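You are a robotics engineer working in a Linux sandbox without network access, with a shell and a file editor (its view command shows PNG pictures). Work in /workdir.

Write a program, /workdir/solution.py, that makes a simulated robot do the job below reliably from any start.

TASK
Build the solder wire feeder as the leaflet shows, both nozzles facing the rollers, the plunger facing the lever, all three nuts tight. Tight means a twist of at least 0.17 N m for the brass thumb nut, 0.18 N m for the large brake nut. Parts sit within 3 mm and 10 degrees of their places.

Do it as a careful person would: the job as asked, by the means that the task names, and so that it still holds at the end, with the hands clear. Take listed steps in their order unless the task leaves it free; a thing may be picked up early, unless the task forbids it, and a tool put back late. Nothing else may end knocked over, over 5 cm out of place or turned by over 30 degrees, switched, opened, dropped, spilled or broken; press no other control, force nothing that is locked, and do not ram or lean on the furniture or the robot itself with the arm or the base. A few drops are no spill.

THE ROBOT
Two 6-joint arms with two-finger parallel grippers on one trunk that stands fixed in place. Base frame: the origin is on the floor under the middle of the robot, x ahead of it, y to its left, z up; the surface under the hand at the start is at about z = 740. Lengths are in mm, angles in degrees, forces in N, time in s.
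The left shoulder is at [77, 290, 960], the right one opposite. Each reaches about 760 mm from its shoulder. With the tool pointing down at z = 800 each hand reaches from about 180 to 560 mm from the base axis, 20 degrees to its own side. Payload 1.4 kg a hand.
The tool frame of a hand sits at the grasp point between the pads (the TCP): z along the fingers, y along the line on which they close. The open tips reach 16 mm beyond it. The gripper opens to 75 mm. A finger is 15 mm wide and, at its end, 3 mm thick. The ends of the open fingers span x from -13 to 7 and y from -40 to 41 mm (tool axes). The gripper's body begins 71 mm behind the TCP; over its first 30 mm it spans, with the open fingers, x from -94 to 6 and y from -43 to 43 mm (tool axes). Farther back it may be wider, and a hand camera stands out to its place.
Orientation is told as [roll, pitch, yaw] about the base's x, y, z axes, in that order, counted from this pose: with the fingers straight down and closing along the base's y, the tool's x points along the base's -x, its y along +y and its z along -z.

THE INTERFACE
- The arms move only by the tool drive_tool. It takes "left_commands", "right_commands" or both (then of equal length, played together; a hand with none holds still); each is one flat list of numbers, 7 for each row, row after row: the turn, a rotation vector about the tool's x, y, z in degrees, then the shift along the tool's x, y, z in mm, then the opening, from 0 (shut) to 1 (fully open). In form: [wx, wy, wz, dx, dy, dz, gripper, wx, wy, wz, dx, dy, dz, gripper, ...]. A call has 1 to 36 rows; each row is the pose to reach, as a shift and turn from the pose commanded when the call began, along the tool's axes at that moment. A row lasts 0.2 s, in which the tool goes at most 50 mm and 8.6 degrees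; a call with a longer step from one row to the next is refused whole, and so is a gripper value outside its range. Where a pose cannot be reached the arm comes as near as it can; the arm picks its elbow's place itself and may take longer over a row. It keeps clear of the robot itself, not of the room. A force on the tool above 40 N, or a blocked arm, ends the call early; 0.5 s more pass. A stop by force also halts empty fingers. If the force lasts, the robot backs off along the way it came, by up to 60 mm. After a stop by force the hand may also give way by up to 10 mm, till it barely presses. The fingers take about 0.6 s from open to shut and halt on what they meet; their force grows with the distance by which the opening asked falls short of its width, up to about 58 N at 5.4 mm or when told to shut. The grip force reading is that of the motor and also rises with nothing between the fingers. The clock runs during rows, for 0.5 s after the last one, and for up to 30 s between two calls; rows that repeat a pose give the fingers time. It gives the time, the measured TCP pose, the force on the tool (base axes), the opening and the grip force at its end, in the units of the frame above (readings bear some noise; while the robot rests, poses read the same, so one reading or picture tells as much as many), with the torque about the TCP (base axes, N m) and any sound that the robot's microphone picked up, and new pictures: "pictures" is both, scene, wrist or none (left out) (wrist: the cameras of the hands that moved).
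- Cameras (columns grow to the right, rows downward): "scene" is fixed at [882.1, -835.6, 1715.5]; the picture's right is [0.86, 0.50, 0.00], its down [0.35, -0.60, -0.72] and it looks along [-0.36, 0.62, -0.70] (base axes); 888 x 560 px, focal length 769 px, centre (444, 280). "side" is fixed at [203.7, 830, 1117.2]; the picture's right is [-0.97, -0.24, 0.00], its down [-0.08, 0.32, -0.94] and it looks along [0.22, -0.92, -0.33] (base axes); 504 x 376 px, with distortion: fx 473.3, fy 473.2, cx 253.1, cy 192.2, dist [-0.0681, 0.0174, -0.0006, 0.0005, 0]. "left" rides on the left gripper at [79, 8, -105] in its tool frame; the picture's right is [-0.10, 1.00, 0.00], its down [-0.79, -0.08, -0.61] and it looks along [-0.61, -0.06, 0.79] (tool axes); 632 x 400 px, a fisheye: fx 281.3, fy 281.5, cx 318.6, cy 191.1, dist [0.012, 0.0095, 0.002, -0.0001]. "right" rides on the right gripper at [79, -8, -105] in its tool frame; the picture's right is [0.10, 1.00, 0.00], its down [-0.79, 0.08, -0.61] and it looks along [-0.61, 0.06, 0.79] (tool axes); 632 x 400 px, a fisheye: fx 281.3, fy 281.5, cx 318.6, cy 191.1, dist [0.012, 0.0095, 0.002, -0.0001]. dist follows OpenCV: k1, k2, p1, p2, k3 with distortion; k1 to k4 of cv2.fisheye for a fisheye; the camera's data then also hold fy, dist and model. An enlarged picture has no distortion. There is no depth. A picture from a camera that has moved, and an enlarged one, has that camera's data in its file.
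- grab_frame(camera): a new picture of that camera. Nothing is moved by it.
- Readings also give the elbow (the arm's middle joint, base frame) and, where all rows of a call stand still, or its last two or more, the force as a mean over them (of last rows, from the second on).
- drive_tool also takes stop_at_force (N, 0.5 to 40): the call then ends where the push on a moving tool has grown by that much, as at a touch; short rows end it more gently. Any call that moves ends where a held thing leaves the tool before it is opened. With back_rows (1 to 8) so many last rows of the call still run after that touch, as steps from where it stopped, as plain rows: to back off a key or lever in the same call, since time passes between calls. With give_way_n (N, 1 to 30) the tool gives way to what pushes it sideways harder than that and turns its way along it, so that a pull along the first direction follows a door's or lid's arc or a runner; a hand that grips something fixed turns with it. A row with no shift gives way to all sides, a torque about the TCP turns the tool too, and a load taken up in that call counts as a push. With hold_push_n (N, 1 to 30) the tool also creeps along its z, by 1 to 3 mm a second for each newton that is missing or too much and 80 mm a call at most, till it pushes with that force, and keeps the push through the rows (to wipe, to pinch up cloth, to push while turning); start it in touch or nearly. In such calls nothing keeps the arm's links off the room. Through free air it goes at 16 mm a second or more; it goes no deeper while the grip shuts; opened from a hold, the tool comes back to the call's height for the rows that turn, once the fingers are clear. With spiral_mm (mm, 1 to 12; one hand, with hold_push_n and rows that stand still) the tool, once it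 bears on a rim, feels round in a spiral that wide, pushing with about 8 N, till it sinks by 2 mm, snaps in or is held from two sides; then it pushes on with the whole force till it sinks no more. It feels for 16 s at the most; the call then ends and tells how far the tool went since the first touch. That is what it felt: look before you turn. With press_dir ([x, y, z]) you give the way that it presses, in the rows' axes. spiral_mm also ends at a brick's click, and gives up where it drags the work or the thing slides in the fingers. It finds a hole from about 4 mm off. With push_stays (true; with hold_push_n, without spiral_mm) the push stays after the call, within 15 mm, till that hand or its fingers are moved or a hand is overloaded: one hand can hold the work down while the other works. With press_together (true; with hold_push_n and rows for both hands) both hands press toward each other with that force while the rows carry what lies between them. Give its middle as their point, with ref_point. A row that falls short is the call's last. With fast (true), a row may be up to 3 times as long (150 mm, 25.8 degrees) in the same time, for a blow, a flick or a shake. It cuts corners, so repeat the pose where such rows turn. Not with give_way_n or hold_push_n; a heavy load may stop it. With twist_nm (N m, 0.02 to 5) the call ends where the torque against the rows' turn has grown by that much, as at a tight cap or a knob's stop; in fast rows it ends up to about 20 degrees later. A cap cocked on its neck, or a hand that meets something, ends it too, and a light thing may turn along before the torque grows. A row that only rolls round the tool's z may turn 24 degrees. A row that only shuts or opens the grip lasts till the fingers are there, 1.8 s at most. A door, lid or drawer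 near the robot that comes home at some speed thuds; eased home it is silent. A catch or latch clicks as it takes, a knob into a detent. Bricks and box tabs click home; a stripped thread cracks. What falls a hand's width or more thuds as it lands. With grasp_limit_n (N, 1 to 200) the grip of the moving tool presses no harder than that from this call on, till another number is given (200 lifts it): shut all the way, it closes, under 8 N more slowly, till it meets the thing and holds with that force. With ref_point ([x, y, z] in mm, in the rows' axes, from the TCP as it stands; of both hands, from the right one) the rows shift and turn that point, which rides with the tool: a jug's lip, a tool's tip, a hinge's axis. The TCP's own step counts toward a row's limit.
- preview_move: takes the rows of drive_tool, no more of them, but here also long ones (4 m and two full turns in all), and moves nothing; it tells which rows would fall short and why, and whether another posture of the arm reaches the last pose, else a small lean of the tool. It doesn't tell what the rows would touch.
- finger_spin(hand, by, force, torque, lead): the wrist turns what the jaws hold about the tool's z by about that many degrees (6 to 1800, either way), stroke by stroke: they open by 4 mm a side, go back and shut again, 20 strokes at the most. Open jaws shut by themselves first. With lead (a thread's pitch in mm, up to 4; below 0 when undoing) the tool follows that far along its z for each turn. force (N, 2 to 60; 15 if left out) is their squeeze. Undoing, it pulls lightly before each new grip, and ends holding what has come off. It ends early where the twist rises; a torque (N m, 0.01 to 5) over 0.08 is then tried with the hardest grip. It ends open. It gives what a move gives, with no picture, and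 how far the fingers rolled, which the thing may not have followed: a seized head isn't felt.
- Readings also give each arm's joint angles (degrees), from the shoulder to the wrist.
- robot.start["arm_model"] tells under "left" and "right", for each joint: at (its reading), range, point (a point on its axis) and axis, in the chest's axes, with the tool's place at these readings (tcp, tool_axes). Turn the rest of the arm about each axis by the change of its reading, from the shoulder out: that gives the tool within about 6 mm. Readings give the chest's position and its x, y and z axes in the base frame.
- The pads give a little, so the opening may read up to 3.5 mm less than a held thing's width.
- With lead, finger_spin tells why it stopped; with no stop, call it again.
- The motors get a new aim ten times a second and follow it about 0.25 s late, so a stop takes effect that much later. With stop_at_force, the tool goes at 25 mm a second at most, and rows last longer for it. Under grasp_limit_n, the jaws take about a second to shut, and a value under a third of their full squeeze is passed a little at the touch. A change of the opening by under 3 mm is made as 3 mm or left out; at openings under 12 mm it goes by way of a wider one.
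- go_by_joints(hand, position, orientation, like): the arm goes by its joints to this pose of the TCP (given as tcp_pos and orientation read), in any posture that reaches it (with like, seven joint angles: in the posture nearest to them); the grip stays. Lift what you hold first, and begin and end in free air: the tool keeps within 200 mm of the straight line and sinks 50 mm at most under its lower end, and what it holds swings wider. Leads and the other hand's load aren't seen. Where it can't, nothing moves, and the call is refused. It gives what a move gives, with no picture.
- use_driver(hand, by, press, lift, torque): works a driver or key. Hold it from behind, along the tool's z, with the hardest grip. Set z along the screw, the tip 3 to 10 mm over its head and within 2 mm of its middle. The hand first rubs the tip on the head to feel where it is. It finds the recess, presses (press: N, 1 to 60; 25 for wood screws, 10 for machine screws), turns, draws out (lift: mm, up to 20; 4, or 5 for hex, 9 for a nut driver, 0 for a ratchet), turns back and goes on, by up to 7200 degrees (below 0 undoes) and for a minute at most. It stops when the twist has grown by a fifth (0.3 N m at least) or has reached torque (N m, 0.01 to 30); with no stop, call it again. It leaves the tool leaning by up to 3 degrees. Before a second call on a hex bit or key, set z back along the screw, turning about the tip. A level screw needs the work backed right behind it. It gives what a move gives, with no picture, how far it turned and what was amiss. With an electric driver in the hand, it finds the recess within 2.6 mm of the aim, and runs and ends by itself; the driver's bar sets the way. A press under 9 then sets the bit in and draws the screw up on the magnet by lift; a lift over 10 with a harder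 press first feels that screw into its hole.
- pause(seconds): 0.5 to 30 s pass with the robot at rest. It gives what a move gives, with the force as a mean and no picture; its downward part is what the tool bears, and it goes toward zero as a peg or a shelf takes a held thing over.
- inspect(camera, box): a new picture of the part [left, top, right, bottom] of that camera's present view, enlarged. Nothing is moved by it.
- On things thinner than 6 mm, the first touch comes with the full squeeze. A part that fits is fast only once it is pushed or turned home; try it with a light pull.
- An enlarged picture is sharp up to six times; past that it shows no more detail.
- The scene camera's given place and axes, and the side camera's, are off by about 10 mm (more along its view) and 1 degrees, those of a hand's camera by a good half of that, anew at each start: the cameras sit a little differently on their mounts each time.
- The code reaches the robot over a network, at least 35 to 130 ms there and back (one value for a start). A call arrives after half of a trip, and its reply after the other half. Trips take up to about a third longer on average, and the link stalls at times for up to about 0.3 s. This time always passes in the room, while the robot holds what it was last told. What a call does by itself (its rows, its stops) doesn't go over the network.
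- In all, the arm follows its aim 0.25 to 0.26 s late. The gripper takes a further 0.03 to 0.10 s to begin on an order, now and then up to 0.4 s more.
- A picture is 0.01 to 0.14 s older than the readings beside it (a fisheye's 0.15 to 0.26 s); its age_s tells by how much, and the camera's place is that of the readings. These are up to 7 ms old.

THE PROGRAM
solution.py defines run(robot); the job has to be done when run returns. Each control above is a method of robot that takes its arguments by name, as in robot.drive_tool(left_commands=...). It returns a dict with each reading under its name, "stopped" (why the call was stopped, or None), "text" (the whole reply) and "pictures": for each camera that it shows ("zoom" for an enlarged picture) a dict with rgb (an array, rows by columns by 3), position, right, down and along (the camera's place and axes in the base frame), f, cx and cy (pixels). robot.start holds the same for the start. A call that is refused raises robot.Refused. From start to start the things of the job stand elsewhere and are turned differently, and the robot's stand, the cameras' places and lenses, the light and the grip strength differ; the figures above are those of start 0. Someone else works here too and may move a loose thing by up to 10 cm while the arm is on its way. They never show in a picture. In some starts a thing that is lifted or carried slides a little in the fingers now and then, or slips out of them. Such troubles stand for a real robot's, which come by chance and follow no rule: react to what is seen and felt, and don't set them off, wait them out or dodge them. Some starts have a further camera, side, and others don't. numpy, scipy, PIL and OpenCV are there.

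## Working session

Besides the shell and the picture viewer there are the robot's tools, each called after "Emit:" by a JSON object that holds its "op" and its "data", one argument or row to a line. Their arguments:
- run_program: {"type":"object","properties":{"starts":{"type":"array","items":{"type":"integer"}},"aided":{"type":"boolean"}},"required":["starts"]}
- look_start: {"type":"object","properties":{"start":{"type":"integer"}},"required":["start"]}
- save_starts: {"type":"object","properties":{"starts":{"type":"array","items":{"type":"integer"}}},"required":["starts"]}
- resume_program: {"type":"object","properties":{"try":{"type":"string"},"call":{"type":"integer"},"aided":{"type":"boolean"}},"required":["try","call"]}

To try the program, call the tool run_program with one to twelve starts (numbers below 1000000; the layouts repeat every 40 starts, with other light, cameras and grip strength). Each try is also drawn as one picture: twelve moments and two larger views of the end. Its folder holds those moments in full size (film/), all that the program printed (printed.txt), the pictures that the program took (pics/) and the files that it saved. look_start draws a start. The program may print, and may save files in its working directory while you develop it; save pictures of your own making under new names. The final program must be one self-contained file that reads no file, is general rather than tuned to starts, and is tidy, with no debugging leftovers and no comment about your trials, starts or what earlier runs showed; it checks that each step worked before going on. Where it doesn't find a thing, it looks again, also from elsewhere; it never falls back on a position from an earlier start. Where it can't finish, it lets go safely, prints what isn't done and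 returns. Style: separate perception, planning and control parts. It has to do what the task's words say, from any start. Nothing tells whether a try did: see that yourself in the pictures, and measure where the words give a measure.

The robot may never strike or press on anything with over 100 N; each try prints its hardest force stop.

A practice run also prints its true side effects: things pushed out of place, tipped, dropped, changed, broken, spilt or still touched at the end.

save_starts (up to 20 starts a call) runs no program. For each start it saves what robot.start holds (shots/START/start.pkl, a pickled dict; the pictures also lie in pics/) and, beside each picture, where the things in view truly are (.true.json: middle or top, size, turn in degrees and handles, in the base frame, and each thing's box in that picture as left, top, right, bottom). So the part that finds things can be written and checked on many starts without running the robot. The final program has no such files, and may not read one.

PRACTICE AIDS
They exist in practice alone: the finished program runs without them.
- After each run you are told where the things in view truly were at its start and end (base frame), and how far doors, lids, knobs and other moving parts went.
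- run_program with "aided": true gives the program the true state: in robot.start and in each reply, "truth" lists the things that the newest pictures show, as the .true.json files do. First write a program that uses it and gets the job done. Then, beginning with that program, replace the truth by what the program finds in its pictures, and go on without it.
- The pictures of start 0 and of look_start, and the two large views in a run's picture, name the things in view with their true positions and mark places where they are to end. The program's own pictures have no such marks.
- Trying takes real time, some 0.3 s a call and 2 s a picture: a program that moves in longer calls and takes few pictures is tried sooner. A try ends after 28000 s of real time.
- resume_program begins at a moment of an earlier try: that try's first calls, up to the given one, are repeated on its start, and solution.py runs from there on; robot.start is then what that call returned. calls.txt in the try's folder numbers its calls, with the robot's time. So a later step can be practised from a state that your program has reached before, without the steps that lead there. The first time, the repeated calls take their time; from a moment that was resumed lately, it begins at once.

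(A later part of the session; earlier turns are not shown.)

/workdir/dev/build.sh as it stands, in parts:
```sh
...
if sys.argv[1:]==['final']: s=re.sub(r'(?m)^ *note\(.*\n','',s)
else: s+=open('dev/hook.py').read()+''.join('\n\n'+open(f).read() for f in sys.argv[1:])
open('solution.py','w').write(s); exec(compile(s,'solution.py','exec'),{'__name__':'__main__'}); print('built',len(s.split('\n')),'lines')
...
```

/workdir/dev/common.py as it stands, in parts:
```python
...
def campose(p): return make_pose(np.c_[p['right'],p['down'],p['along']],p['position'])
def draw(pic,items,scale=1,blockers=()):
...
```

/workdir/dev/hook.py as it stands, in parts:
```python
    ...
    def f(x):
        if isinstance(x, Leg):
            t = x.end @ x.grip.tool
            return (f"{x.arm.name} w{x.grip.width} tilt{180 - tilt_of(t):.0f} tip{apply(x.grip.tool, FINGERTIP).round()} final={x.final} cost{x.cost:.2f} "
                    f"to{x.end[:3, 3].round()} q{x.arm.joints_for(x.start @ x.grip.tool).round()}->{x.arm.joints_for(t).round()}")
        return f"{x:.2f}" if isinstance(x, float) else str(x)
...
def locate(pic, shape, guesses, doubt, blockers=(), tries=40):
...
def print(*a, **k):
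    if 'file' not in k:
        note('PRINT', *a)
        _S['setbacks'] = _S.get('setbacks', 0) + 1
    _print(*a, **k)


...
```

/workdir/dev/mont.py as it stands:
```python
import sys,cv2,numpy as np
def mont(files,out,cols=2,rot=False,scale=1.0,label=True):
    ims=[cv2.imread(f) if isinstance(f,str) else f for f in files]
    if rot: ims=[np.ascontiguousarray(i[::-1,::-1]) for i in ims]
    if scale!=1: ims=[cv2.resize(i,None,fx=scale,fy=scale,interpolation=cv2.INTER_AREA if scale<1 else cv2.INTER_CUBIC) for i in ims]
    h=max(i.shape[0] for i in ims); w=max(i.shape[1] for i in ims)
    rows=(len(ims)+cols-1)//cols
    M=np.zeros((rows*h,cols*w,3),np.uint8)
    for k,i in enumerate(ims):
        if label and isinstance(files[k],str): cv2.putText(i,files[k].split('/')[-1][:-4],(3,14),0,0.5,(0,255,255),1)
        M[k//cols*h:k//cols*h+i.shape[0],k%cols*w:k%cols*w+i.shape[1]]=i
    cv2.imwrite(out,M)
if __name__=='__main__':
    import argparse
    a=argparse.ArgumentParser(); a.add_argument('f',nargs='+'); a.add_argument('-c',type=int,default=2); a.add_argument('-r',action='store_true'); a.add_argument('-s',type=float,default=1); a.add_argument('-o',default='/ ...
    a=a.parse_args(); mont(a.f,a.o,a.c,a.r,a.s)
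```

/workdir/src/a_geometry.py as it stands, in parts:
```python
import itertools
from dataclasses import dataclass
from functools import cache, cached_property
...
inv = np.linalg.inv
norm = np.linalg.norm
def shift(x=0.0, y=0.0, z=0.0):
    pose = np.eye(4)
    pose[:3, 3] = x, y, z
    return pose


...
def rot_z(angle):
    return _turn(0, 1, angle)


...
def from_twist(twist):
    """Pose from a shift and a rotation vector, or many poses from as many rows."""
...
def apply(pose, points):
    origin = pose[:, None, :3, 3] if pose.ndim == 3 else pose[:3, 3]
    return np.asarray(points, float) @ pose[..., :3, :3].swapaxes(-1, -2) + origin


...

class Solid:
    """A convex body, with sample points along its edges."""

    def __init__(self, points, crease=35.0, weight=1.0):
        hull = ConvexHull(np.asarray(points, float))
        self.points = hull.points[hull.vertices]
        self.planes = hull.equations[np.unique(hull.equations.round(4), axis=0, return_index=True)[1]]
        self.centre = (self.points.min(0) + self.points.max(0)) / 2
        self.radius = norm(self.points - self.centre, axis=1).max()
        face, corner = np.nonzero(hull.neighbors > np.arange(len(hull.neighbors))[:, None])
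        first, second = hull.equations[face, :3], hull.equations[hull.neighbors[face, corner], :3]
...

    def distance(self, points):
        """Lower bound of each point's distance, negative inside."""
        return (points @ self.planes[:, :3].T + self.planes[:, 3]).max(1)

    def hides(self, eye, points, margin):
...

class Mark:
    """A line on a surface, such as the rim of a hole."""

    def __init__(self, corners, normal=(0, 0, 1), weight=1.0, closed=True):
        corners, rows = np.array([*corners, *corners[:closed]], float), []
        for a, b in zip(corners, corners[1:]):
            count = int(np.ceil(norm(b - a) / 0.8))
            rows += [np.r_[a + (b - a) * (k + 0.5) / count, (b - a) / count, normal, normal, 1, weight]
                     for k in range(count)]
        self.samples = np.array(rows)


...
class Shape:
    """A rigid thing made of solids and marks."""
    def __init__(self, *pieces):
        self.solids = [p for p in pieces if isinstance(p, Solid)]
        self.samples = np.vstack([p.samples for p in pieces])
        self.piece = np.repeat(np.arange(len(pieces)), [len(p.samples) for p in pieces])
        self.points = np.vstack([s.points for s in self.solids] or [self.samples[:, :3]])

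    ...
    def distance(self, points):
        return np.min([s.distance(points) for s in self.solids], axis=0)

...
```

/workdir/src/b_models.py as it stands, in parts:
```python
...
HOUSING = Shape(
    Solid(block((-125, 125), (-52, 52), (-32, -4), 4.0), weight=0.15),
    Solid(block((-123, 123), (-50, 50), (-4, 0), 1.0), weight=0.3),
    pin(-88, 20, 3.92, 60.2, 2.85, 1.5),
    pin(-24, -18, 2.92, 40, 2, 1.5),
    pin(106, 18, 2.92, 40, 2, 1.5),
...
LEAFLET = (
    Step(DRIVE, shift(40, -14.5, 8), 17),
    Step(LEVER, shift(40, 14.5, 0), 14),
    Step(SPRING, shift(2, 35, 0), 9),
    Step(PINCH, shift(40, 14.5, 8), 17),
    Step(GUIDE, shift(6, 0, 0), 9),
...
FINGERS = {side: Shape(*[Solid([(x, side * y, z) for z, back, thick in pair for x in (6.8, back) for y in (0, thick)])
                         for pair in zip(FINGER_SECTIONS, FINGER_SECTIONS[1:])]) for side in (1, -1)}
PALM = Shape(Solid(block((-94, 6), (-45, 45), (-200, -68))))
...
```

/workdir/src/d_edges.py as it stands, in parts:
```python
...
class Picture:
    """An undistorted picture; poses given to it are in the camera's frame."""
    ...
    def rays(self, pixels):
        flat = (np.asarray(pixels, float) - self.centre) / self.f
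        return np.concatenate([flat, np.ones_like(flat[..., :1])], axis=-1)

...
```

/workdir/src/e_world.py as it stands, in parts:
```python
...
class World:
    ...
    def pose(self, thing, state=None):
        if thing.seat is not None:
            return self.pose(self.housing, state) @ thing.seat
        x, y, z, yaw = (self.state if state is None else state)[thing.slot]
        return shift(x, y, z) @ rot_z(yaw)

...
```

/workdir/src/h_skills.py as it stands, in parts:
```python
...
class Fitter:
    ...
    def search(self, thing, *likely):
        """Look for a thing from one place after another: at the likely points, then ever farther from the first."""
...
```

```bash
cd /workdir && awk '/step 14/{p=1} p' runs/023_start46/log.txt | cut -c1-150 | sed -E 's/ [0-9]+s [0-9]+r//' | sed -n '2p;9,33p'; awk '/does not go onto/{p=1} p' runs/023_start46/log.txt | grep -E "leg|grasp|STARTED|seated" | cut -c1-170
cat > dev/fv.py <<'PY'
from common import *
import json
SH={k:v.shape for k,v in globals().items() if isinstance(v,Kind)}; SH.update({'F+':FINGERS[1],'F-':FINGERS[-1],'PALM':PALM})
def fits(d):
    out={}
    with open(f'/workdir/runs/{d}/fits.pkl','rb') as f:
        try:
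            while 1: r=pickle.load(f); r['dir']=d; r['bl']=[(SH[n],p,m) for n,p,m in r['blockers'] if n in SH]; out[r['n']]=r
        except EOFError: pass
    return out
def picture(d,call):
    b=f'/workdir/runs/{d}/pics/{call+1:03d}_zoom'
    j=json.load(open(b+'.json')); j['rgb']=cv2.imread(b+'.png')[:,:,::-1]; p=Picture(j); p.data=j; return p
def pic_of(r): return picture(r['dir'],r['call'])
def save(ims,cols=3,scale=1):
    ims=[cv2.resize(np.ascontiguousarray(i[::-1,::-1]),(int(632*scale),)*2,interpolation=cv2.INTER_AREA) for i in ims]
    while len(ims)%cols: ims.append(0*ims[0])
    cv2.imwrite('/workdir/dev/m.png',np.vstack([np.hstack(ims[i:i+cols]) for i in range(0,len(ims),cols)]))
if __name__=='__main__':
    ims=[]
    for a in sys.argv[3:]:
        if '_' in a: d=a; F=fits(d); continue
        if a[0]=='c': ims.append(picture(d,int(a[1:])).rgb[:,:,::-1]); continue
        r=F[int(a)]; ims.append(draw(pic_of(r),[(SH[r['name']],r['pose'])],1,r['bl']))
    save(ims,int(sys.argv[1]),float(sys.argv[2]))
PY
```

```text
[597] leg left w34 tilt10 tip[0. 0. 6.] final=True cost2.00 to[239.  -2. 826.] q[ -4.  39. 104.  28.  86.  -3.]->[ 57.  24. 106.  41.  86. 
[605] grasp [0.45 0.54 0.57 0.85 0.21 0.08]
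[607]     fit#260 sight BASE s=0.95 n=329
[608]     fit#261 sight_held BRAKE_NUT s=0.89 n=254
[608] seat [-3.51 -2.83 18.48 -0.3  -0.17 -0.35] slide [-0.59  0.22 -0.55 -0.84  0.2   0.07]
[610]     fit#262 sight BASE s=0.87 n=300
[611]     fit#263 sight_held BRAKE_NUT s=0.92 n=259
[611] seat [-1.07  1.76 12.64  0.78  0.29  0.21] slide [-0.59  0.2  -0.49 -0.83  0.2   0.06]
[614] plunge [-1.86 -0.13 -1.41 -0.01  0.12  0.12] [ 1.4 -1.2 11.5]
[615]     fit#264 sight BASE s=0.94 n=325
[616]     fit#265 sight_held BRAKE_NUT s=0.93 n=263
[616] seat [-0.41  0.1   7.1  -0.08  0.16  0.12] slide [-0.59  0.22 -0.49 -0.8   0.19  0.06]
[616] CONTACT brake nut 0.42 -1.90
[618]     fit#266 sight BASE s=0.94 n=339
[619]     fit#267 sight_held BRAKE_NUT s=0.91 n=257
[619] seat [   0.31    1.9     9.53   -0.06    0.25 -109.53] slide [-0.33  0.21 -0.78 -0.81  0.01  0.06]
[619] STARTED brake nut 110 1.92 0.53
[622]     fit#268 sight BASE s=0.93 n=329
[623]     fit#269 sight_held BRAKE_NUT s=0.93 n=266
[623] seat [-0.12 -1.15 12.94 -0.17 -0.07  0.17] slide [-0.43  0.23 -0.7  -0.81 -0.03  0.06]
[624] plunge [-1.2  -1.35 -0.72 -0.36  0.22  0.02] [-1.  -1.7 16.7]
[626]     fit#270 sight BASE s=0.88 n=306
[627]     fit#271 sight_held BRAKE_NUT s=0.92 n=264
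[627] seat [ 0.33  2.7  13.1   0.65 -0.    0.16] slide [-0.42  0.26 -0.73 -0.81 -0.07  0.06]
[630] plunge [-1.19  0.11 -1.5  -0.24  0.29  0.08] [ 0.3 -1.  12.3]
[631]     fit#272 sight BASE s=0.64 n=204
[760 1120s 2507r] leg left w34 tilt10 tip[0. 0. 6.] final=True cost2.00 to[239.  -0. 826.] q[ -4.  39. 104.  28.  86.  -3.]->[ 57.  24. 106.  41.  86.  -2.] None
[768 1132s 2518r] grasp [0.93 0.3  0.87 0.57 0.53 0.14]
[789 1154s 2583r] STARTED brake nut 105 0.57 -1.62
[794 1159s 2589r]     fit#357 sight_seated BRAKE_NUT s=0.85 n=340
[794 1159s 2589r] seated [ 0.43 -0.08  8.21 -0.04  0.19 -0.  ] eye [ 99.67  -9.92 145.88]
[854 1278s 2783r]     fit#360 sight_seated BRAKE_NUT s=0.84 n=336
[854 1278s 2783r] seated [-0.38 -0.44  1.06  0.23 -0.03 -0.  ] eye [-89.5  -42.34 141.5 ]
```

```bash
cd /workdir/dev && python3 fv.py 3 0.7 023_start46 264 265 272 266 267 360
```

```text
Traceback (most recent call last):
  File "/workdir/dev/fv.py", line 24, in <module>
    r=F[int(a)]; ims.append(draw(pic_of(r),[(SH[r['name']],r['pose'])],1,r['bl']))
                                 ~~~~~~^^^
  File "/workdir/dev/fv.py", line 14, in pic_of
    def pic_of(r): return picture(r['dir'],r['call'])
                          ~~~~~~~^^^^^^^^^^^^^^^^^^^^
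  File "/workdir/dev/fv.py", line 13, in picture
    j=json.load(open(b+'.json')); j['rgb']=cv2.imread(b+'.png')[:,:,::-1]; p=Picture(j); p.data=j; return p
                ~~~~^^^^^^^^^^^
FileNotFoundError: [Errno 2] No such file or directory: '/workdir/runs/023_start46/pics/616_zoom.json'
```

View /workdir/dev/m.png

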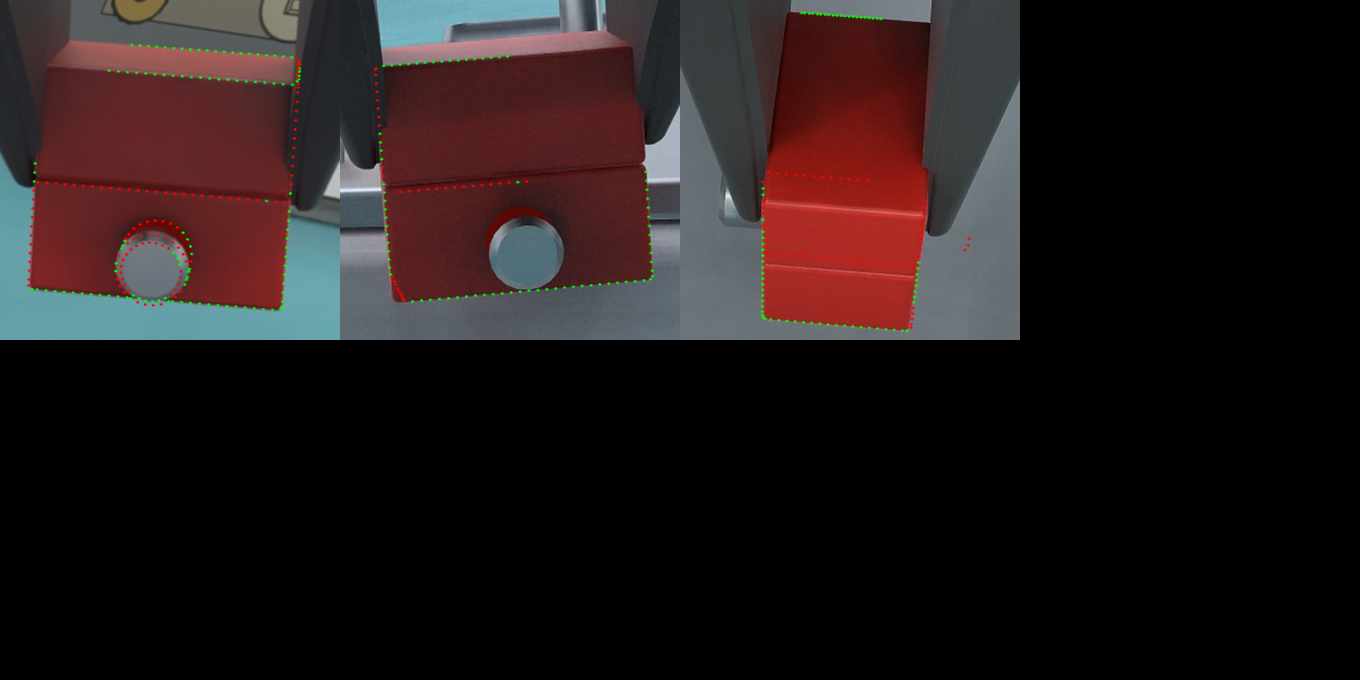

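```bash
cd /workdir/dev && ls ../runs/023_start46/pics/*zoom.png | wc -l; grep -c inspect ../runs/023_start46/calls.txt; ls ../runs/023_start46/pics/ | grep zoom.png | sed -n '1,3p;150,153p' | tr '\n' ' '; ls ../runs/023_start46/pics/ | tail -2; grep inspect ../runs/023_start46/calls.txt | sed -n '1,3p;150,153p;$p' | tr '\n' ' '
```

```text
344
344
004_zoom.png 005_zoom.png 006_zoom.png 329_zoom.png 331_zoom.png 332_zoom.png 334_zoom.png 913_zoom.json
913_zoom.png
3 8.7 s inspect 4 9.1 s inspect 5 10.7 s inspect 290 437.4 s inspect 292 439.5 s inspect 293 439.9 s inspect 295 443.5 s inspect 854 1278.1 s inspect 
```

```bash
cd /workdir/dev && python3 - <<'PY'
s=open('fv.py').read()
s=s.replace("""    b=f'/workdir/runs/{d}/pics/{call+1:03d}_zoom'
""","""    b=shots(d)[call]
""").replace("def picture(","""@cache
def shots(d):
    files=sorted(glob.glob(f'/workdir/runs/{d}/pics/*_zoom.png'),key=lambda f:int(os.path.basename(f).split('_')[0]))
    calls=[int(l.split()[0]) for l in open(f'/workdir/runs/{d}/calls.txt') if 'inspect' in l]
    return {c:f[:-4] for c,f in zip(calls[::-1],files[::-1])}
def picture(""")
open('fv.py','w').write(s)
PY
python3 fv.py 3 0.7 023_start46 264 265 272 266 267 360
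```

```text
(no output)
```

View /workdir/dev/m.png

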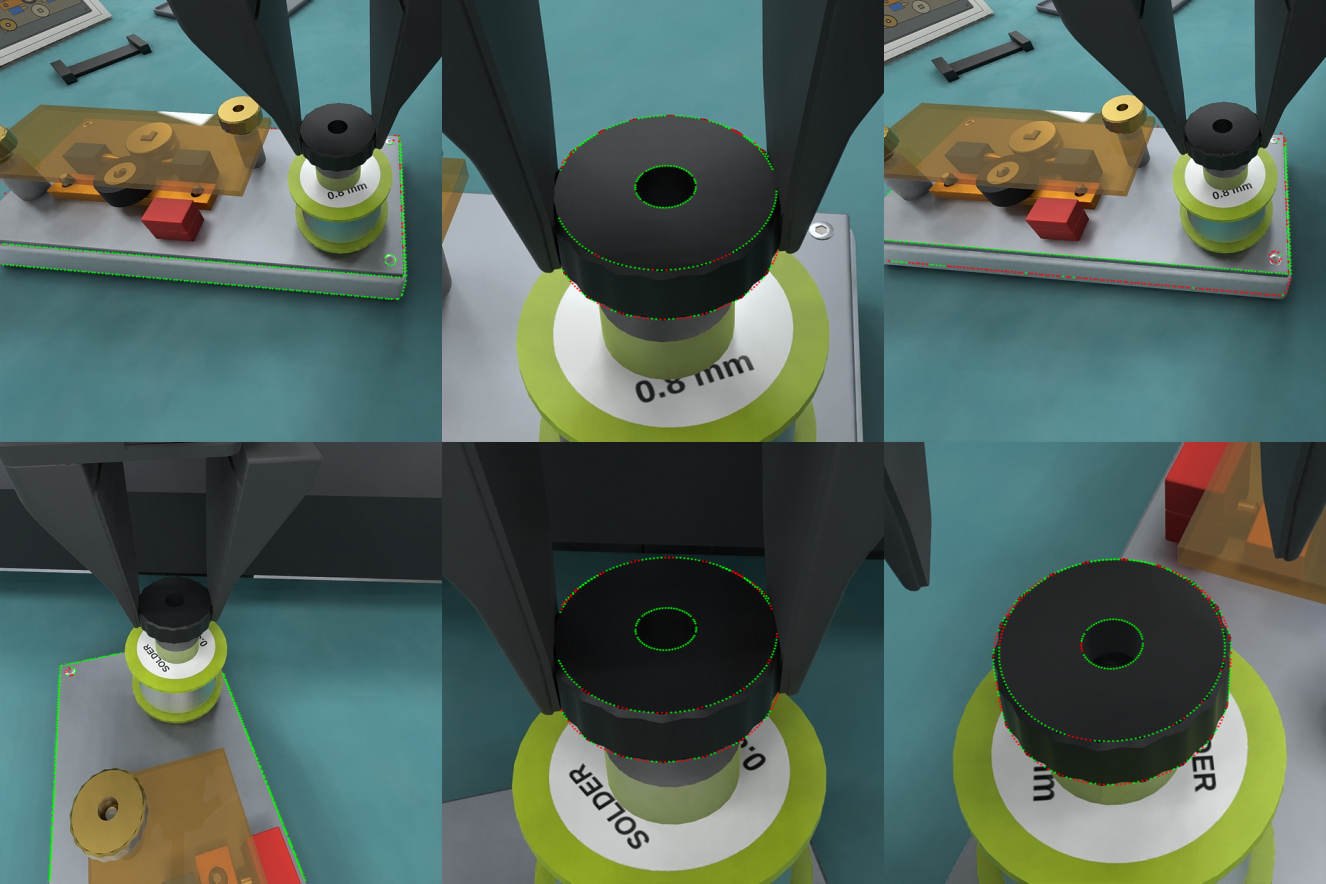

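```bash
cd /workdir && for s in 41 50 47 48 44; do echo "== $s"; grep -m1 -B7 -A0 -E "PRINT the (housing|spacer|cover)" runs/023_start$s/log.txt | sed -E 's/ [0-9]+s [0-9]+r//' | cut -c1-170; done
```

```text
== 41
[274]     fit#161 sight COVER s=0.95 n=367
[274] seen [ 9.37  3.88  2.97 -0.14  0.82  1.18]
[277] closed [-0.01 -0.06 -1.12  0.13  0.09  0.3 ] 54.90 [7.4 2.8 0.3]
[279]     fit#162 sight_held COVER s=0.95 n=313
[279] grasp [-0.41 -0.14  2.79  0.22  0.44 -0.28]
[281]     fit#163 sight BASE s=0.02 n=3
[281]     fit#164 sight BASE s=0.05 n=7
[281] PRINT the housing is not where it was; trying again
== 50
[232]     faces back -90.40
[232] seen [ 2.44  2.5   1.03 -0.61  0.44 -0.47]
[234] closed [ 0.91  0.73  0.55 -0.35  0.06  0.19] 10.80 [ 1.6 -2.2  0.8]
[236]     fit#140 sight_held GUIDE s=0.96 n=160
[236] grasp [-0.74 -0.44 -0.19 -0.91 -0.06  0.31]
[238]     fit#141 sight BASE s=0.28 n=136
[238]     fit#142 sight BASE s=0.29 n=136
[238] PRINT the housing is not where it was; trying again
== 47
[347]     fit#182 sight_held SLEEVE s=0.96 n=78
[347] seat [-0.32 -0.41 36.38 -0.04 -0.01 -0.09] slide [ 0.59  0.09 -0.84  0.19  0.35 -0.58]
[347] CONTACT spacer sleeve 0.52 -3.62
[348] down [-0.95  0.02 -0.81  0.08  0.32 -0.08] [0.9 1.2 1.1]
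[349]     fit#183 sight BASE s=0.89 n=99
[350]     fit#184 sight_held SLEEVE s=0.88 n=14
[350]     fit#185 sight_held SLEEVE s=0.88 n=15
[350] PRINT the spacer sleeve is not in the fingers as it was; trying again
== 48
[278]     fit#160 sight BASE s=0.85 n=508
[279]     fit#161 sight_seated SLEEVE s=0.87 n=162
[279] seated [-0.07 -0.16  0.18  0.15 -0.07  0.  ] eye [ -32.77 -112.89  130.44]
[279] ===== step 7 spacer sleeve checkpoint 279
[279] leg right w15 tilt20 tip[ 0.  0. 13.] final=True cost2.11 to[515. -53. 774.] q[-4. 53. 75. 32. 87. -2.]->[29. 54. 67. 40. 88.  1.] None
[281]     fit#162 sight SLEEVE s=0.01 n=3
[281]     fit#163 sight SLEEVE s=0.06 n=12
[281] PRINT the spacer sleeve is not where it was; trying again
== 44
[311] leg left w56 tilt20 tip[ 0.  0. -2.] final=True cost2.76 to[432.  54. 801.] q[ 20.  67.  50.  56.  71. -66.]->[ 30.  41.  88.  41.  73. -54.] ('left', np.float64(3.
[315]     fit#184 sight COVER s=0.96 n=453
[316] reached [-1.06 -0.5  -3.23 -0.18 -0.12  0.07]
[317]     fit#185 sight COVER s=0.96 n=417
[317] seen [-1.66 -0.65 -3.23 -0.16 -0.12  0.14]
[321] closed [-0.63  0.76 -1.01 -0.05 -0.06  0.05] 54.80 [ 1.4 -0.4 -0.1]
[322]   TEXT drive_tool stopped in row 6 (left hand): the held thing left the tool; the commanded pose is now the measured one
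[322] PRINT the cover did not come up in the fingers; trying again
```

```bash
cd /workdir/dev && python3 fv.py 3 0.62 023_start41 163 023_start50 141 023_start47 184 023_start48 c285 023_start44 185 c327
```

```text
Traceback (most recent call last):
  File "/workdir/dev/fv.py", line 28, in <module>
    if a[0]=='c': ims.append(picture(d,int(a[1:])).rgb[:,:,::-1]); continue
                             ~~~~~~~^^^^^^^^^^^^^^
  File "/workdir/dev/fv.py", line 17, in picture
    b=shots(d)[call]
      ~~~~~~~~^^^^^^
KeyError: 327
```

```bash
cd /workdir && sed -n '281,288p' runs/023_start48/calls.txt | tr '\n' ' '; sed -n '322,332p' runs/023_start44/calls.txt | tr '\n' ' '
```

```text
281 404.4 s inspect 282 406.4 s drive_tool 283 408.5 s drive_tool 284 411.9 s drive_tool 285 412.0 s inspect 286 417.2 s drive_tool 287 417.3 s inspect 288 422.3 s drive_tool 322 455.7 s drive_tool 323 459.9 s drive_tool 324 460.0 s inspect 325 462.9 s drive_tool 326 464.1 s drive_tool 327 466.2 s drive_tool 328 471.2 s drive_tool 329 471.2 s inspect 330 472.8 s drive_tool 331 475.0 s drive_tool 332 479.7 s drive_tool 
```

```bash
cd /workdir/dev && python3 fv.py 3 0.62 023_start41 163 023_start50 141 023_start47 184 023_start48 c285 023_start44 185 c324
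```

```text
(no output)
```

View /workdir/dev/m.png

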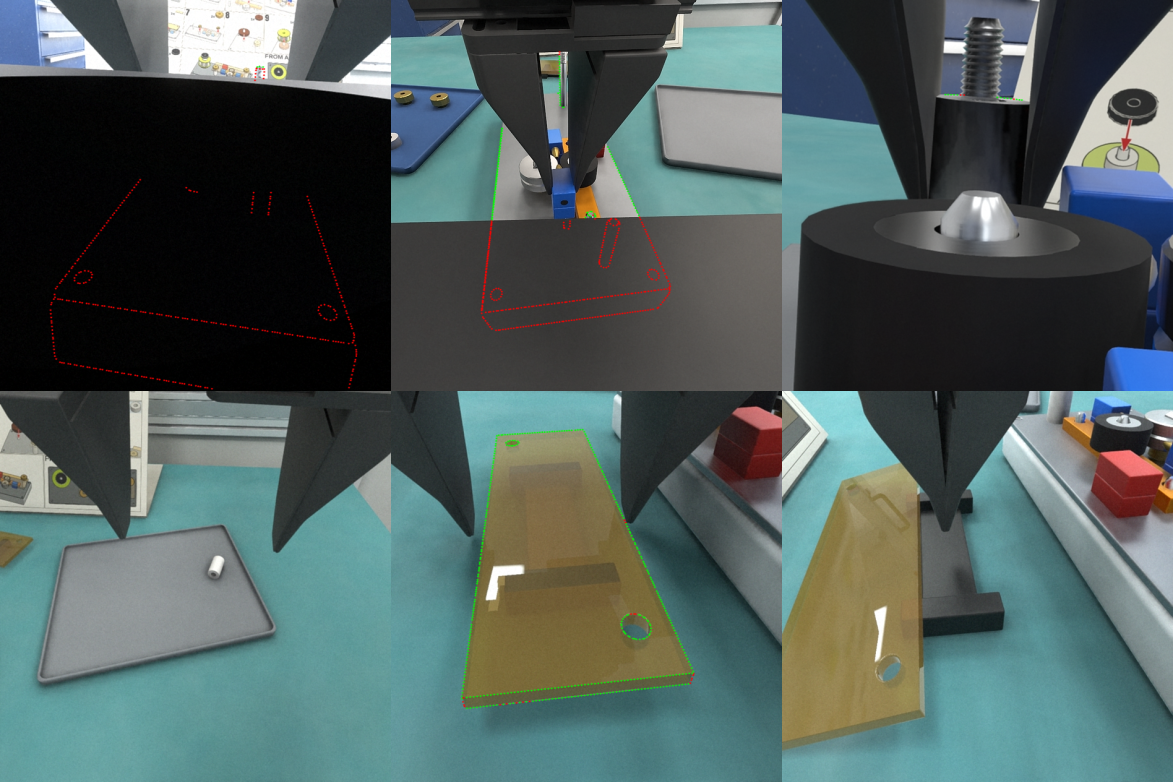

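```bash
cd /workdir && cat > dev/slides.py <<'PY'
import sys,glob,re
import numpy as np
np.set_printoptions(precision=1,suppress=True)
for f in sorted(glob.glob(f'runs/{sys.argv[1]}_start*/log.txt')):
    last=None; name=''
    for l in open(f):
        if '=====' in l: name=l.split('=====')[1].split('check')[0].strip()
        if '] closed' in l: last=None
        if '] grasp' in l:
            g=np.array(re.search(r'grasp \[(.*?)\]',l)[1].split(),float)
            if np.linalg.norm(g[:3])>4.5 or np.linalg.norm(g[3:])>4: print(f[5:16],l.split()[0],name,'grasp',g)
        m=re.search(r'slide \[(.*?)\]',l)
        if m:
            v=np.array(m[1].split(),float)
            if last is None:
                if abs(np.linalg.norm(v[3:])-np.linalg.norm(g[3:]))>1.5 or abs(np.linalg.norm(v[:3])-np.linalg.norm(g[:3]))>1.5: print(f[5:16],l.split()[0],name,'carry',g,v)
            elif np.linalg.norm((v-last)[:3])>1.3 or np.linalg.norm((v-last)[3:])>2: print(f[5:16],l.split()[0],name,'insert',v-last)
            last=v
PY
python3 dev/slides.py 023; cd dev; python3 - <<'PY'
from common import *
a=cv2.imread('../shots/10/pics/000_scene.png'); 
cv2.imwrite('m.png',a)
PY
```

```text
023_start47 [280 step 5 wire guide insert [ 1.2  0.3 -1.7 -0.4  0.7 -0.8]
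023_start53 [612 step 14 brake nut grasp [-2.1  0.2 -5.2 -0.5  0.7 -0. ]
023_start53 [712 step 14 brake nut insert [ 0.1 -0.   0.  -0.2 -2.1  0. ]
023_start53 [759 step 14 brake nut grasp [ 0.   0.1 -5.5 -0.8  0.7  0.3]
023_start53 [917 step 14 brake nut grasp [-0.6  0.3 -5.1  0.5  0.6 -0.2]
```

View /workdir/dev/m.png

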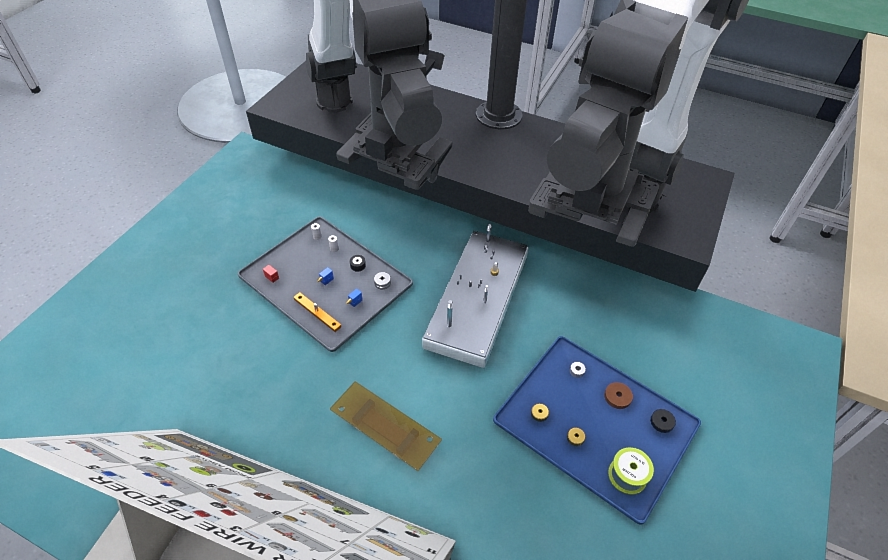

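```bash
cd /workdir/dev; python3 - <<'PY'
from fv import *
for s in (10,):
    st=pickle.load(open(f'../shots/{s}/start.pkl','rb')); p=st['pictures']['scene']; C=campose(p)
    T=json.load(open(f'../shots/{s}/pics/000_scene.true.json')) if os.path.exists(f'../shots/{s}/pics/000_scene.true.json') else None
    def pr(P,d): q=apply(inv(C@from_twist(d)),P); return p['f']*q[:,:2]/q[:,2:]+(p['cx'],p['cy'])
    ref=np.array([(337,-45,758),(321,-103,758),(408,-220,764),(372,375,753),(484,420,776),(357,306,754),(466,339,759),(453,280,759),(387,443,759)]); rp=np.array([(382,279),(357,261),(270,269),(619,394),(630,466),(578,368),(576,434),(540,410),(663,418)])
    def res(v):
        x,Y,zt,zb,xb=v[:5]
        return np.r_[(pr(np.array([(x,-Y,zt),(x,-Y,zb),(x,Y,zt),(x,Y,zb),(xb,Y,zt)]),v[5:])-[(246,111),(254,139),(709,264),(696,290),(734,173)]).ravel(),(pr(ref,v[5:])-rp).ravel(),v[5:8]/10,v[8:]]
    r=least_squares(res,[150,400,880,800,0,0,0,0,0,0,0]); print(r.x,r.fun[:10])
for d,n in (('023_start50',141),('023_start41',163)):
    r=fits(d)[n]; pic=pic_of(r); print(d,'cam read',pic.data['position'])
    H={'023_start50':shift(296,114,774)@rot_z(-174),'023_start41':shift(343,85,774)@rot_z(169)}[d]
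    cam=H@inv(r['guesses'][0]); print(cam[:3,3])
    if n==141:
        for u,v in ((0,223),(390,211)):
            px=631-np.array([u,v])/0.62; ray=cam[:3,:3]@pic.rays(px); print([ (z,(cam[:3,3]+ray*(z-cam[2,3])/ray[2]).round()) for z in (860,880,890,900)])
PY
cd ..; grep -h -B2 "meet the robot" runs/023_start*/log.txt | grep -E "leg|TEXT" | cut -c1-220 | head -4; grep -c "meet the robot" runs/023_start*/log.txt | grep -v ":0"; grep -h -B3 "can't take that" runs/023_start*/log.txt | cut -c1-250
```

```text
[158.53 434.28 856.92 792.89 -78.89  14.01  -1.01   4.48  -0.07   0.69  -0.61] [ 0.33  0.14 -0.25 -0.4   0.32 -0.06 -0.47  0.25  0.06  0.02]
023_start50 cam read [126.7, 106.2, 916.3]
[129.03 109.49 905.1 ]
[(860, array([162., 149., 860.])), (880, array([147., 131., 880.])), (890, array([140., 123., 890.])), (900, array([133., 114., 900.]))]
[(860, array([163.,  59., 860.])), (880, array([148.,  81., 880.])), (890, array([140.,  92., 890.])), (900, array([133., 104., 900.]))]
023_start41 cam read [133.2, 135.3, 877.0]
[142.03 113.75 862.53]
[600 934s 1818r] leg left w34 tilt10 tip[0. 0. 6.] final=True cost2.00 to[251. -83. 825.] q[  7.  11. 149.   9.  89.  -1.]->[66. 39. 82. 48. 89. -4.] None
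[603 943s 1825r]   TEXT drive_tool left hand out of reach, approached as far as the arm can: row 6 (row 6: the arm would meet the robot's body; short by 6.0 mm and 0.0 degrees)
[605 944s 1827r]   TEXT drive_tool left hand out of reach, approached as far as the arm can: row 1 (row 1: the arm would meet the robot's body; short by 5.0 mm and 1.0 degrees)
[606 945s 1828r]   TEXT drive_tool left hand out of reach, approached as far as the arm can: row 1 (row 1: the arm would meet the robot's body; short by 3.0 mm and 0.0 degrees)
runs/023_start53/log.txt:12
[540 866s 1675r] turned 63.29 0.24 True [ 0.04 -0.03 -0.09] 24.10 [-0.3   2.75 -1.65]
[544 871s 1684r] tighten 9.00 [ 0.02 -0.04  0.44] [ 4.8 -4.7  3.1] 22.90
[545 872s 1688r] tighten 12.00 [ 0.   -0.03  0.52] [ 3.  -2.3  1.4] 22.90
[546 873s 1691r]   TEXT drive_tool left hand out of reach, approached as far as the arm can: row 1 (row 1: the arm can't take that pose from this posture; short by 0.0 mm and 3.0 degrees)
--
[435 638s 1290r] seat [  0.3   -0.28   4.84   0.38  -0.19 -94.28] slide [-1.05 -0.09 -0.02 -0.56  0.48 -0.09]
[435 638s 1290r] STARTED brass nut 95 0.41 -3.16
[435 638s 1290r] INSERTED brass nut 1
[438 644s 1296r]   TEXT drive_tool left hand out of reach, approached as far as the arm can: row 1 (row 1: the arm can't take that pose from this posture; short by 0.0 mm and 7.0 degrees)
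```

```bash
cd /workdir; grep -m1 -B3 -A7 PRINT runs/023_start43/log.txt | grep -E "leg|PRINT|found|sight " | cut -c1-150;  grep -m1 -B3 -A12 PRINT runs/023_start42/log.txt | grep -E "leg|PRINT|found|sight " | cut -c1-250; for s in 47 51; do  grep -m1 -A9 PRINT runs/023_start$s/log.txt | grep -E "found" | cut -c1-150; done
```

```text
[274 419s 796r] leg right w15 tilt20 tip[ 0.  0. 13.] final=True cost2.11 to[417. 102. 774.] q[ -9.  27. 123.  12.  89.  -1.]->[50. 59. 57. 46. 89. -0
[276 426s 803r]     fit#152 sight SLEEVE s=0.05 n=11
[276 426s 803r]     fit#153 sight SLEEVE s=0.08 n=17
[276 426s 803r] PRINT the spacer sleeve is not where it was; trying again
[281 433s 814r] found spacer sleeve [ 452.05 -397.7   744.42] 0.98 120 123
[281 433s 815r] leg right w15 tilt20 tip[ 0.  0. 13.] final=True cost2.11 to[417. 102. 774.] q[-13.  35. 110.  18.  91.   3.]->[50. 59. 57. 46. 89. -0
[283 438s 819r]     fit#156 sight SLEEVE s=0.98 n=207
[285 441s 824r]     fit#157 sight SLEEVE s=0.94 n=200
[299 454s 881r]     fit#163 sight COVER s=0.96 n=519
[303 465s 893r]     fit#164 sight COVER s=0.14 n=49
[303 465s 893r]     fit#165 sight COVER s=0.51 n=167
[303 465s 893r] PRINT the cover is not where it was; trying again
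[308 473s 902r] found cover [688.3  -83.55 751.38] 0.91 493 543
[308 473s 904r] leg right w56 tilt30 tip[-68.   0.  -2.] final=True cost3.26 to[525.   2. 801.] q[ 14.  74.  38.  40.  74. -24.]->[ 25.  43.  85.  28.  69. -37.] ('right', np.float64(4.11331149588401), np.float64(172.0), array([13.11, 72.49, 43.07, 2
[310 479s 910r]     fit#168 sight COVER s=0.97 n=420
[312 482s 915r]     fit#169 sight COVER s=0.92 n=360
[317 490s 928r]     fit#171 sight BASE s=0.88 n=313
[188 313s 536r] found pinch roller [303.15  30.04 741.58] 1.00 211 212
[112 183s 337r] found spring block [ 550.5  -335.1   741.92] 0.90 219 242
```

```bash
cd /workdir; grep -m1 -B6 -A12 PRINT runs/023_start47/log.txt | cut -c1-150; cd dev; python3 fv.py 3 0.6 023_start48 162 c287 023_start43 152
```

```text
[176 285s 500r]     fit#104 sight_held PINCH s=0.89 n=261
[177 287s 503r]   TEXT drive_tool stopped in row 7 (right hand): the force on the tool changed by as much as was asked; the commanded pose now lies on
[177 287s 503r] set down stopped in row 7 (right hand): the force on the tool changed by as much as was asked; the commanded pose now lies on the row'
[179 291s 506r] leg left w27 tilt20 tip[0. 0. 4.] final=True cost2.13 to[530.  69. 782.] q[ 43.  21. 138.  -0.  90.  -1.]->[ 27.  56.  63.  43.  80. -
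[183 305s 522r]     fit#105 sight PINCH s=0.00 n=0
[183 305s 522r]     fit#106 sight PINCH s=0.00 n=0
[183 305s 522r] PRINT the pinch roller is not where it was; trying again
[187 313s 533r]     fit#107 _confirm PINCH s=0.95 n=61
[188 313s 536r]     fit#108 _confirm PINCH s=1.00 n=211
[188 313s 536r] found pinch roller [303.15  30.04 741.58] 1.00 211 212
[188 313s 536r] leg left w27 tilt20 tip[0. 0. 4.] final=True cost2.13 to[530.  69. 782.] q[ 49.  29. 123.   7.  88.  -5.]->[ 27.  56.  63.  43.  80. -
[190 318s 543r]     fit#109 sight PINCH s=1.00 n=363
[191 321s 545r] reached [-0.17  0.75 -1.71 -0.04  0.08 -0.27]
[192 321s 548r]     fit#110 sight PINCH s=1.00 n=364
[192 321s 548r] seen [ 0.08  1.01 -1.6  -0.04  0.08 -0.27]
[193 323s 550r] closed [ 0.08  1.01 -1.6  -0.04  0.08 -0.27] 25.30 [0.  0.6 4.8]
[195 324s 555r]     fit#111 sight_held PINCH s=1.00 n=280
[195 324s 555r] grasp [-1.   -0.    1.54  0.06  0.09  0.27]
[197 330s 567r]     fit#112 sight BASE s=0.91 n=545
```

View /workdir/dev/m.png

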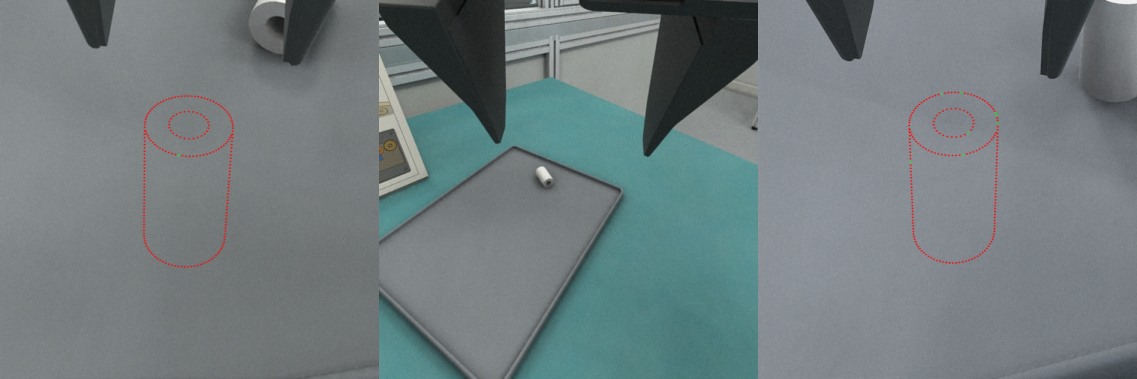

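```bash
cd /workdir && cat > dev/ed.py <<'PY'
def sub(path, old, new, count=1):
    path='/workdir/'+path
    s=open(path).read()
    assert old in s, (path, old[:70])
    open(path,'w').write(s.replace(old,new,count))
def span(path, start, end, new):
    path='/workdir/'+path
    s=open(path).read()
    a=s.index(start); b=s.index(end,a) if end else len(s)
    open(path,'w').write(s[:a]+new+s[b:])
A,B,C,D,E,F,G,H=['src/'+n+'.py' for n in 'a_geometry b_models c_kinematics d_edges e_world f_planning g_arm h_skills'.split()]
K='dev/hook.py'
PY
cd dev; python3 - <<'PY'
from ed import *
sub(A,"import itertools\n","import copy\nimport itertools\n")
sub(A,'''class Solid:
    """A convex body, with sample points along its edges."""
''','''class Piece:
    """Sample points along edges: place, step along the edge, both faces' normals, whether a crease, weight."""

    samples: np.ndarray

    def placed(self, pose, weight):
        piece = copy.copy(self)
        vectors = self.samples[:, 3:12].reshape(-1, 3, 3) @ pose[:3, :3].T
        piece.samples = np.c_[apply(pose, self.samples[:, :3]), vectors.reshape(-1, 9), self.samples[:, 12:] * (1, weight)]
        return piece


class Solid(Piece):
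    """A convex body."""
''')
sub(A,'''    def distance(self, points):
        """Lower bound of each point's distance, negative inside."""
        return (points @ self.planes[:, :3].T + self.planes[:, 3]).max(1)
''','''    def placed(self, pose, weight):
        solid = super().placed(pose, weight)
        solid.points, solid.centre, solid.planes = apply(pose, self.points), apply(pose, self.centre), self.planes @ inv(pose)
        return solid
''')
sub(A,"class Mark:","class Mark(Piece):")
sub(A,'''        self.solids = [p for p in pieces if isinstance(p, Solid)]
''','''        self.pieces = pieces
        self.solids = [p for p in pieces if isinstance(p, Solid)]
''')
sub(A,'''    def distance(self, points):
        return np.min([s.distance(points) for s in self.solids], axis=0)
''','''    def joined(self, other, pose, weight):
        return Shape(*self.pieces, *[piece.placed(pose, weight) for piece in other.pieces])
''')
PY
grep -n "\.distance(\|\.piece\b\|least_squares" ../src/*.py; cat > t3.py <<'PY'
from fv import *
import re
def assembly(k,w):
    s=HOUSING
    for st in LEAFLET[:k]: s=s.joined(st.kind.shape,st.seat,w)
    return s
AS={(k,w):assembly(k,w) for k in (9,10,14) for w in (0.3,)}
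for s in (42,46,51,52,53):
    d=f'023_start{s}'; F=fits(d); cnt=0
    for l in open(f'../runs/{d}/log.txt'):
        m=re.search(r'step (\d+)',l)
        if m: k=int(m[1]); cnt=0
        m=re.search(r'fit#(\d+) (\w+) (\w+)',l)
        if m:
            if m[3]=='BASE': b=F[int(m[1])]
            else: h=F[int(m[1])]
        if k in (9,10,14) if 'k' in globals() else 0:
            if ('CONTACT' in l or 'STARTED' in l) and cnt<3 or '] seated' in l:
                cnt+=1; pic=pic_of(b); out=[(inv(b['pose']@LEAFLET[k].seat)@h['pose'])[:3,3]]
                t=time.time()
                for w in (0.3,):
                    bl=[x for x in b['bl'][:4] if x[2]>1.1]
                    f=locate(pic,AS[k,w],b['guesses'],b['doubt'],bl,b['tries']); out+=[(inv(f.pose@LEAFLET[k].seat)@h['pose'])[:3,3],round(f.support,2),f.count]
                print(s,k,l.split(']')[1].split()[0],*out,f'{time.time()-t:.1f}s')
PY
python3 t3.py
```

```text
../src/a_geometry.py:8:from scipy.optimize import least_squares
../src/a_geometry.py:200:        self.piece = np.repeat(np.arange(len(pieces)), [len(p.samples) for p in pieces])
42 9 CONTACT [0.44 0.46 6.16] [0.22 0.38 6.07] 0.82 300 0.2s
42 9 STARTED [0.7  0.37 6.03] [0.63 0.35 6.08] 0.77 237 0.2s
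42 9 seated [0.6  0.18 6.1 ] [0.59 0.17 6.08] 0.75 239 0.2s
42 9 seated [ 0.08 -0.37 -0.24] [ 0.13 -0.24 -0.54] 0.76 309 0.2s
42 10 CONTACT [-0.04 -0.12  5.67] [-0.19  0.3   6.47] 0.7 288 0.4s
42 10 STARTED [ 0.07 -0.02  5.8 ] [-0.04  0.01  5.77] 0.74 210 0.2s
42 10 seated [0.24 0.11 5.92] [0.15 0.19 5.86] 0.79 307 0.3s
42 10 seated [ 0.61 -0.45 -1.2 ] [-0.85 -0.29  1.07] 0.56 171 0.4s
42 14 CONTACT [0.57 0.72 7.74] [0.52 0.79 7.78] 0.72 289 0.3s
42 14 STARTED [2.02 0.57 7.65] [1.16 0.27 7.58] 0.71 286 0.3s
42 14 CONTACT [0.68 0.94 7.9 ] [0.7  1.13 7.69] 0.68 271 0.3s
42 14 seated [0.87 0.32 7.5 ] [0.44 0.72 7.49] 0.62 303 0.3s
42 14 seated [-0.05 -0.33  0.43] [-0.15 -0.17  0.39] 0.65 295 0.3s
46 9 CONTACT [0.06 0.16 6.28] [0.07 0.12 6.31] 0.77 295 0.3s
46 9 STARTED [1.3  0.09 6.81] [ 0.75 -0.19  6.38] 0.92 196 0.3s
46 9 seated [0.79 0.05 6.36] [-0.14 -0.08  5.6 ] 0.73 224 0.2s
46 9 seated [-0.22  0.01  0.13] [-0.22  0.03  0.06] 0.84 284 0.1s
46 10 CONTACT [ 0.53 -0.53  4.73] [-0.01 -0.03  5.71] 0.79 272 0.2s
46 10 STARTED [ 0.45 -0.17  5.95] [ 0.29 -0.21  5.9 ] 0.85 199 0.2s
46 10 seated [ 0.24 -0.    6.36] [0.14 0.09 6.08] 0.75 277 0.3s
46 10 seated [-0.43 -0.08  0.03] [-0.45  0.1   0.16] 0.86 220 0.3s
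46 14 CONTACT [0.03 0.42 7.1 ] [-0.02  1.    7.79] 0.82 307 0.3s
46 14 STARTED [1.92 0.04 9.53] [0.9  0.27 7.89] 0.73 320 0.3s
46 14 CONTACT [-0.31  0.09  7.87] [0.14 0.3  7.82] 0.83 311 0.4s
46 14 seated [ 0.43 -0.08  8.21] [0.48 0.34 7.9 ] 0.65 403 0.2s
46 14 seated [-0.38 -0.44  1.06] [-0.23  0.13  0.28] 0.74 313 0.2s
51 9 CONTACT [-0.5  -0.34  7.13] [-0.28 -0.05  6.48] 0.77 223 0.2s
51 9 CONTACT [-0.27 -0.55  7.2 ] [-0.12 -0.33  6.78] 0.79 232 0.3s
51 9 CONTACT [-0.83 -0.35  7.09] [-0.69 -0.18  6.83] 0.75 227 0.3s
51 9 seated [0.15 0.15 6.09] [-0.13  0.07  6.12] 0.68 226 0.3s
51 9 seated [ 0.06 -0.13 -0.16] [ 0.01 -0.15 -0.2 ] 0.79 307 0.3s
51 10 CONTACT [-1.14 -0.33  6.64] [-0.65 -0.2   6.49] 0.97 216 0.2s
51 10 STARTED [-0.13  0.24  5.97] [-0.36  0.39  6.3 ] 0.69 255 0.2s
51 10 seated [-0.21  0.44  6.58] [-0.17  0.31  6.35] 0.7 256 0.2s
51 10 seated [ 0.09  0.12 -0.15] [0.12 0.18 0.28] 0.72 239 0.3s
51 14 CONTACT [-0.08 -0.6   7.11] [-0.31 -0.43  7.14] 0.78 220 0.3s
51 14 STARTED [0.26 0.74 7.78] [0.07 0.66 7.93] 0.78 287 0.3s
51 14 seated [-0.1   0.37  7.74] [-0.19  0.27  7.73] 0.68 302 0.3s
51 14 seated [ 0.69 -0.57  0.77] [-0.21 -0.57  0.2 ] 0.65 247 0.3s
52 9 CONTACT [-1.43  1.69  6.42] [-1.78  1.12  7.48] 0.76 220 0.5s
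52 9 CONTACT [ 0.16 -0.26  6.12] [ 0.   -0.34  5.37] 0.77 224 0.2s
52 9 STARTED [-0.23 -0.21  6.06] [-0.22 -0.21  6.01] 0.74 245 0.2s
52 9 seated [ 0.03 -0.17  5.92] [ 0.06 -0.13  5.9 ] 0.67 252 0.2s
52 9 seated [-0.03 -0.12 -0.1 ] [ 0.33 -0.32  0.01] 0.77 259 0.3s
52 10 CONTACT [ 0.19 -0.34  6.16] [ 0.18 -0.41  5.83] 0.73 258 0.2s
52 10 STARTED [-1.25 -0.48  7.17] [-0.33 -0.74  6.6 ] 0.69 132 0.2s
52 10 CONTACT [-0.15 -0.55  6.31] [-0.14 -0.63  5.8 ] 0.74 265 0.2s
52 10 seated [-0.1  -1.03  6.07] [ 0.56 -0.7   6.05] 0.77 208 0.4s
52 10 seated [ 0.01 -0.1  -0.24] [ 0.2  -0.12  0.37] 0.61 223 0.3s
52 14 CONTACT [ 0.56 -0.27  8.02] [0.71 0.23 7.48] 0.69 220 0.3s
52 14 CONTACT [ 0.22 -0.51  7.72] [0.45 0.03 7.18] 0.74 242 0.2s
52 14 STARTED [-0.   -0.76  7.76] [ 0.91 -0.68  7.78] 0.66 220 0.3s
52 14 seated [-0.21 -0.44  7.75] [ 0.78 -0.66  8.35] 0.53 187 0.2s
52 14 seated [-0.28  0.36  0.46] [0.01 0.6  0.73] 0.65 297 0.2s
53 9 CONTACT [0.14 0.34 6.4 ] [0.21 0.34 5.99] 0.62 220 0.2s
53 9 STARTED [ 0.38 -0.09  5.85] [0.5  0.23 6.22] 0.81 200 0.2s
53 9 seated [0.26 0.03 5.97] [0.27 0.33 6.46] 0.8 260 0.2s
53 9 seated [-0.39 -0.4   1.26] [-0.33 -0.31  0.77] 0.56 199 0.3s
53 10 CONTACT [-0.02  1.45  6.66] [-0.21  2.03  7.11] 0.73 270 0.3s
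53 10 STARTED [1.06 0.04 7.08] [0.57 0.08 7.16] 0.73 199 0.2s
53 10 CONTACT [ 0.05 -0.01  5.49] [0.02 0.33 5.24] 0.75 271 0.2s
53 10 seated [0.88 0.09 7.35] [0.51 0.25 7.23] 0.65 254 0.2s
53 10 seated [-0.52 -0.12  0.81] [-0.65  0.15  1.01] 0.58 161 0.2s
53 14 CONTACT [0.34 0.34 8.25] [-0.04  0.1   7.24] 0.71 254 0.3s
53 14 CONTACT [0.11 0.1  8.34] [-0.35  0.05  7.78] 0.71 260 0.3s
53 14 CONTACT [0.17 0.46 8.34] [-0.2   0.31  7.49] 0.72 262 0.3s
```

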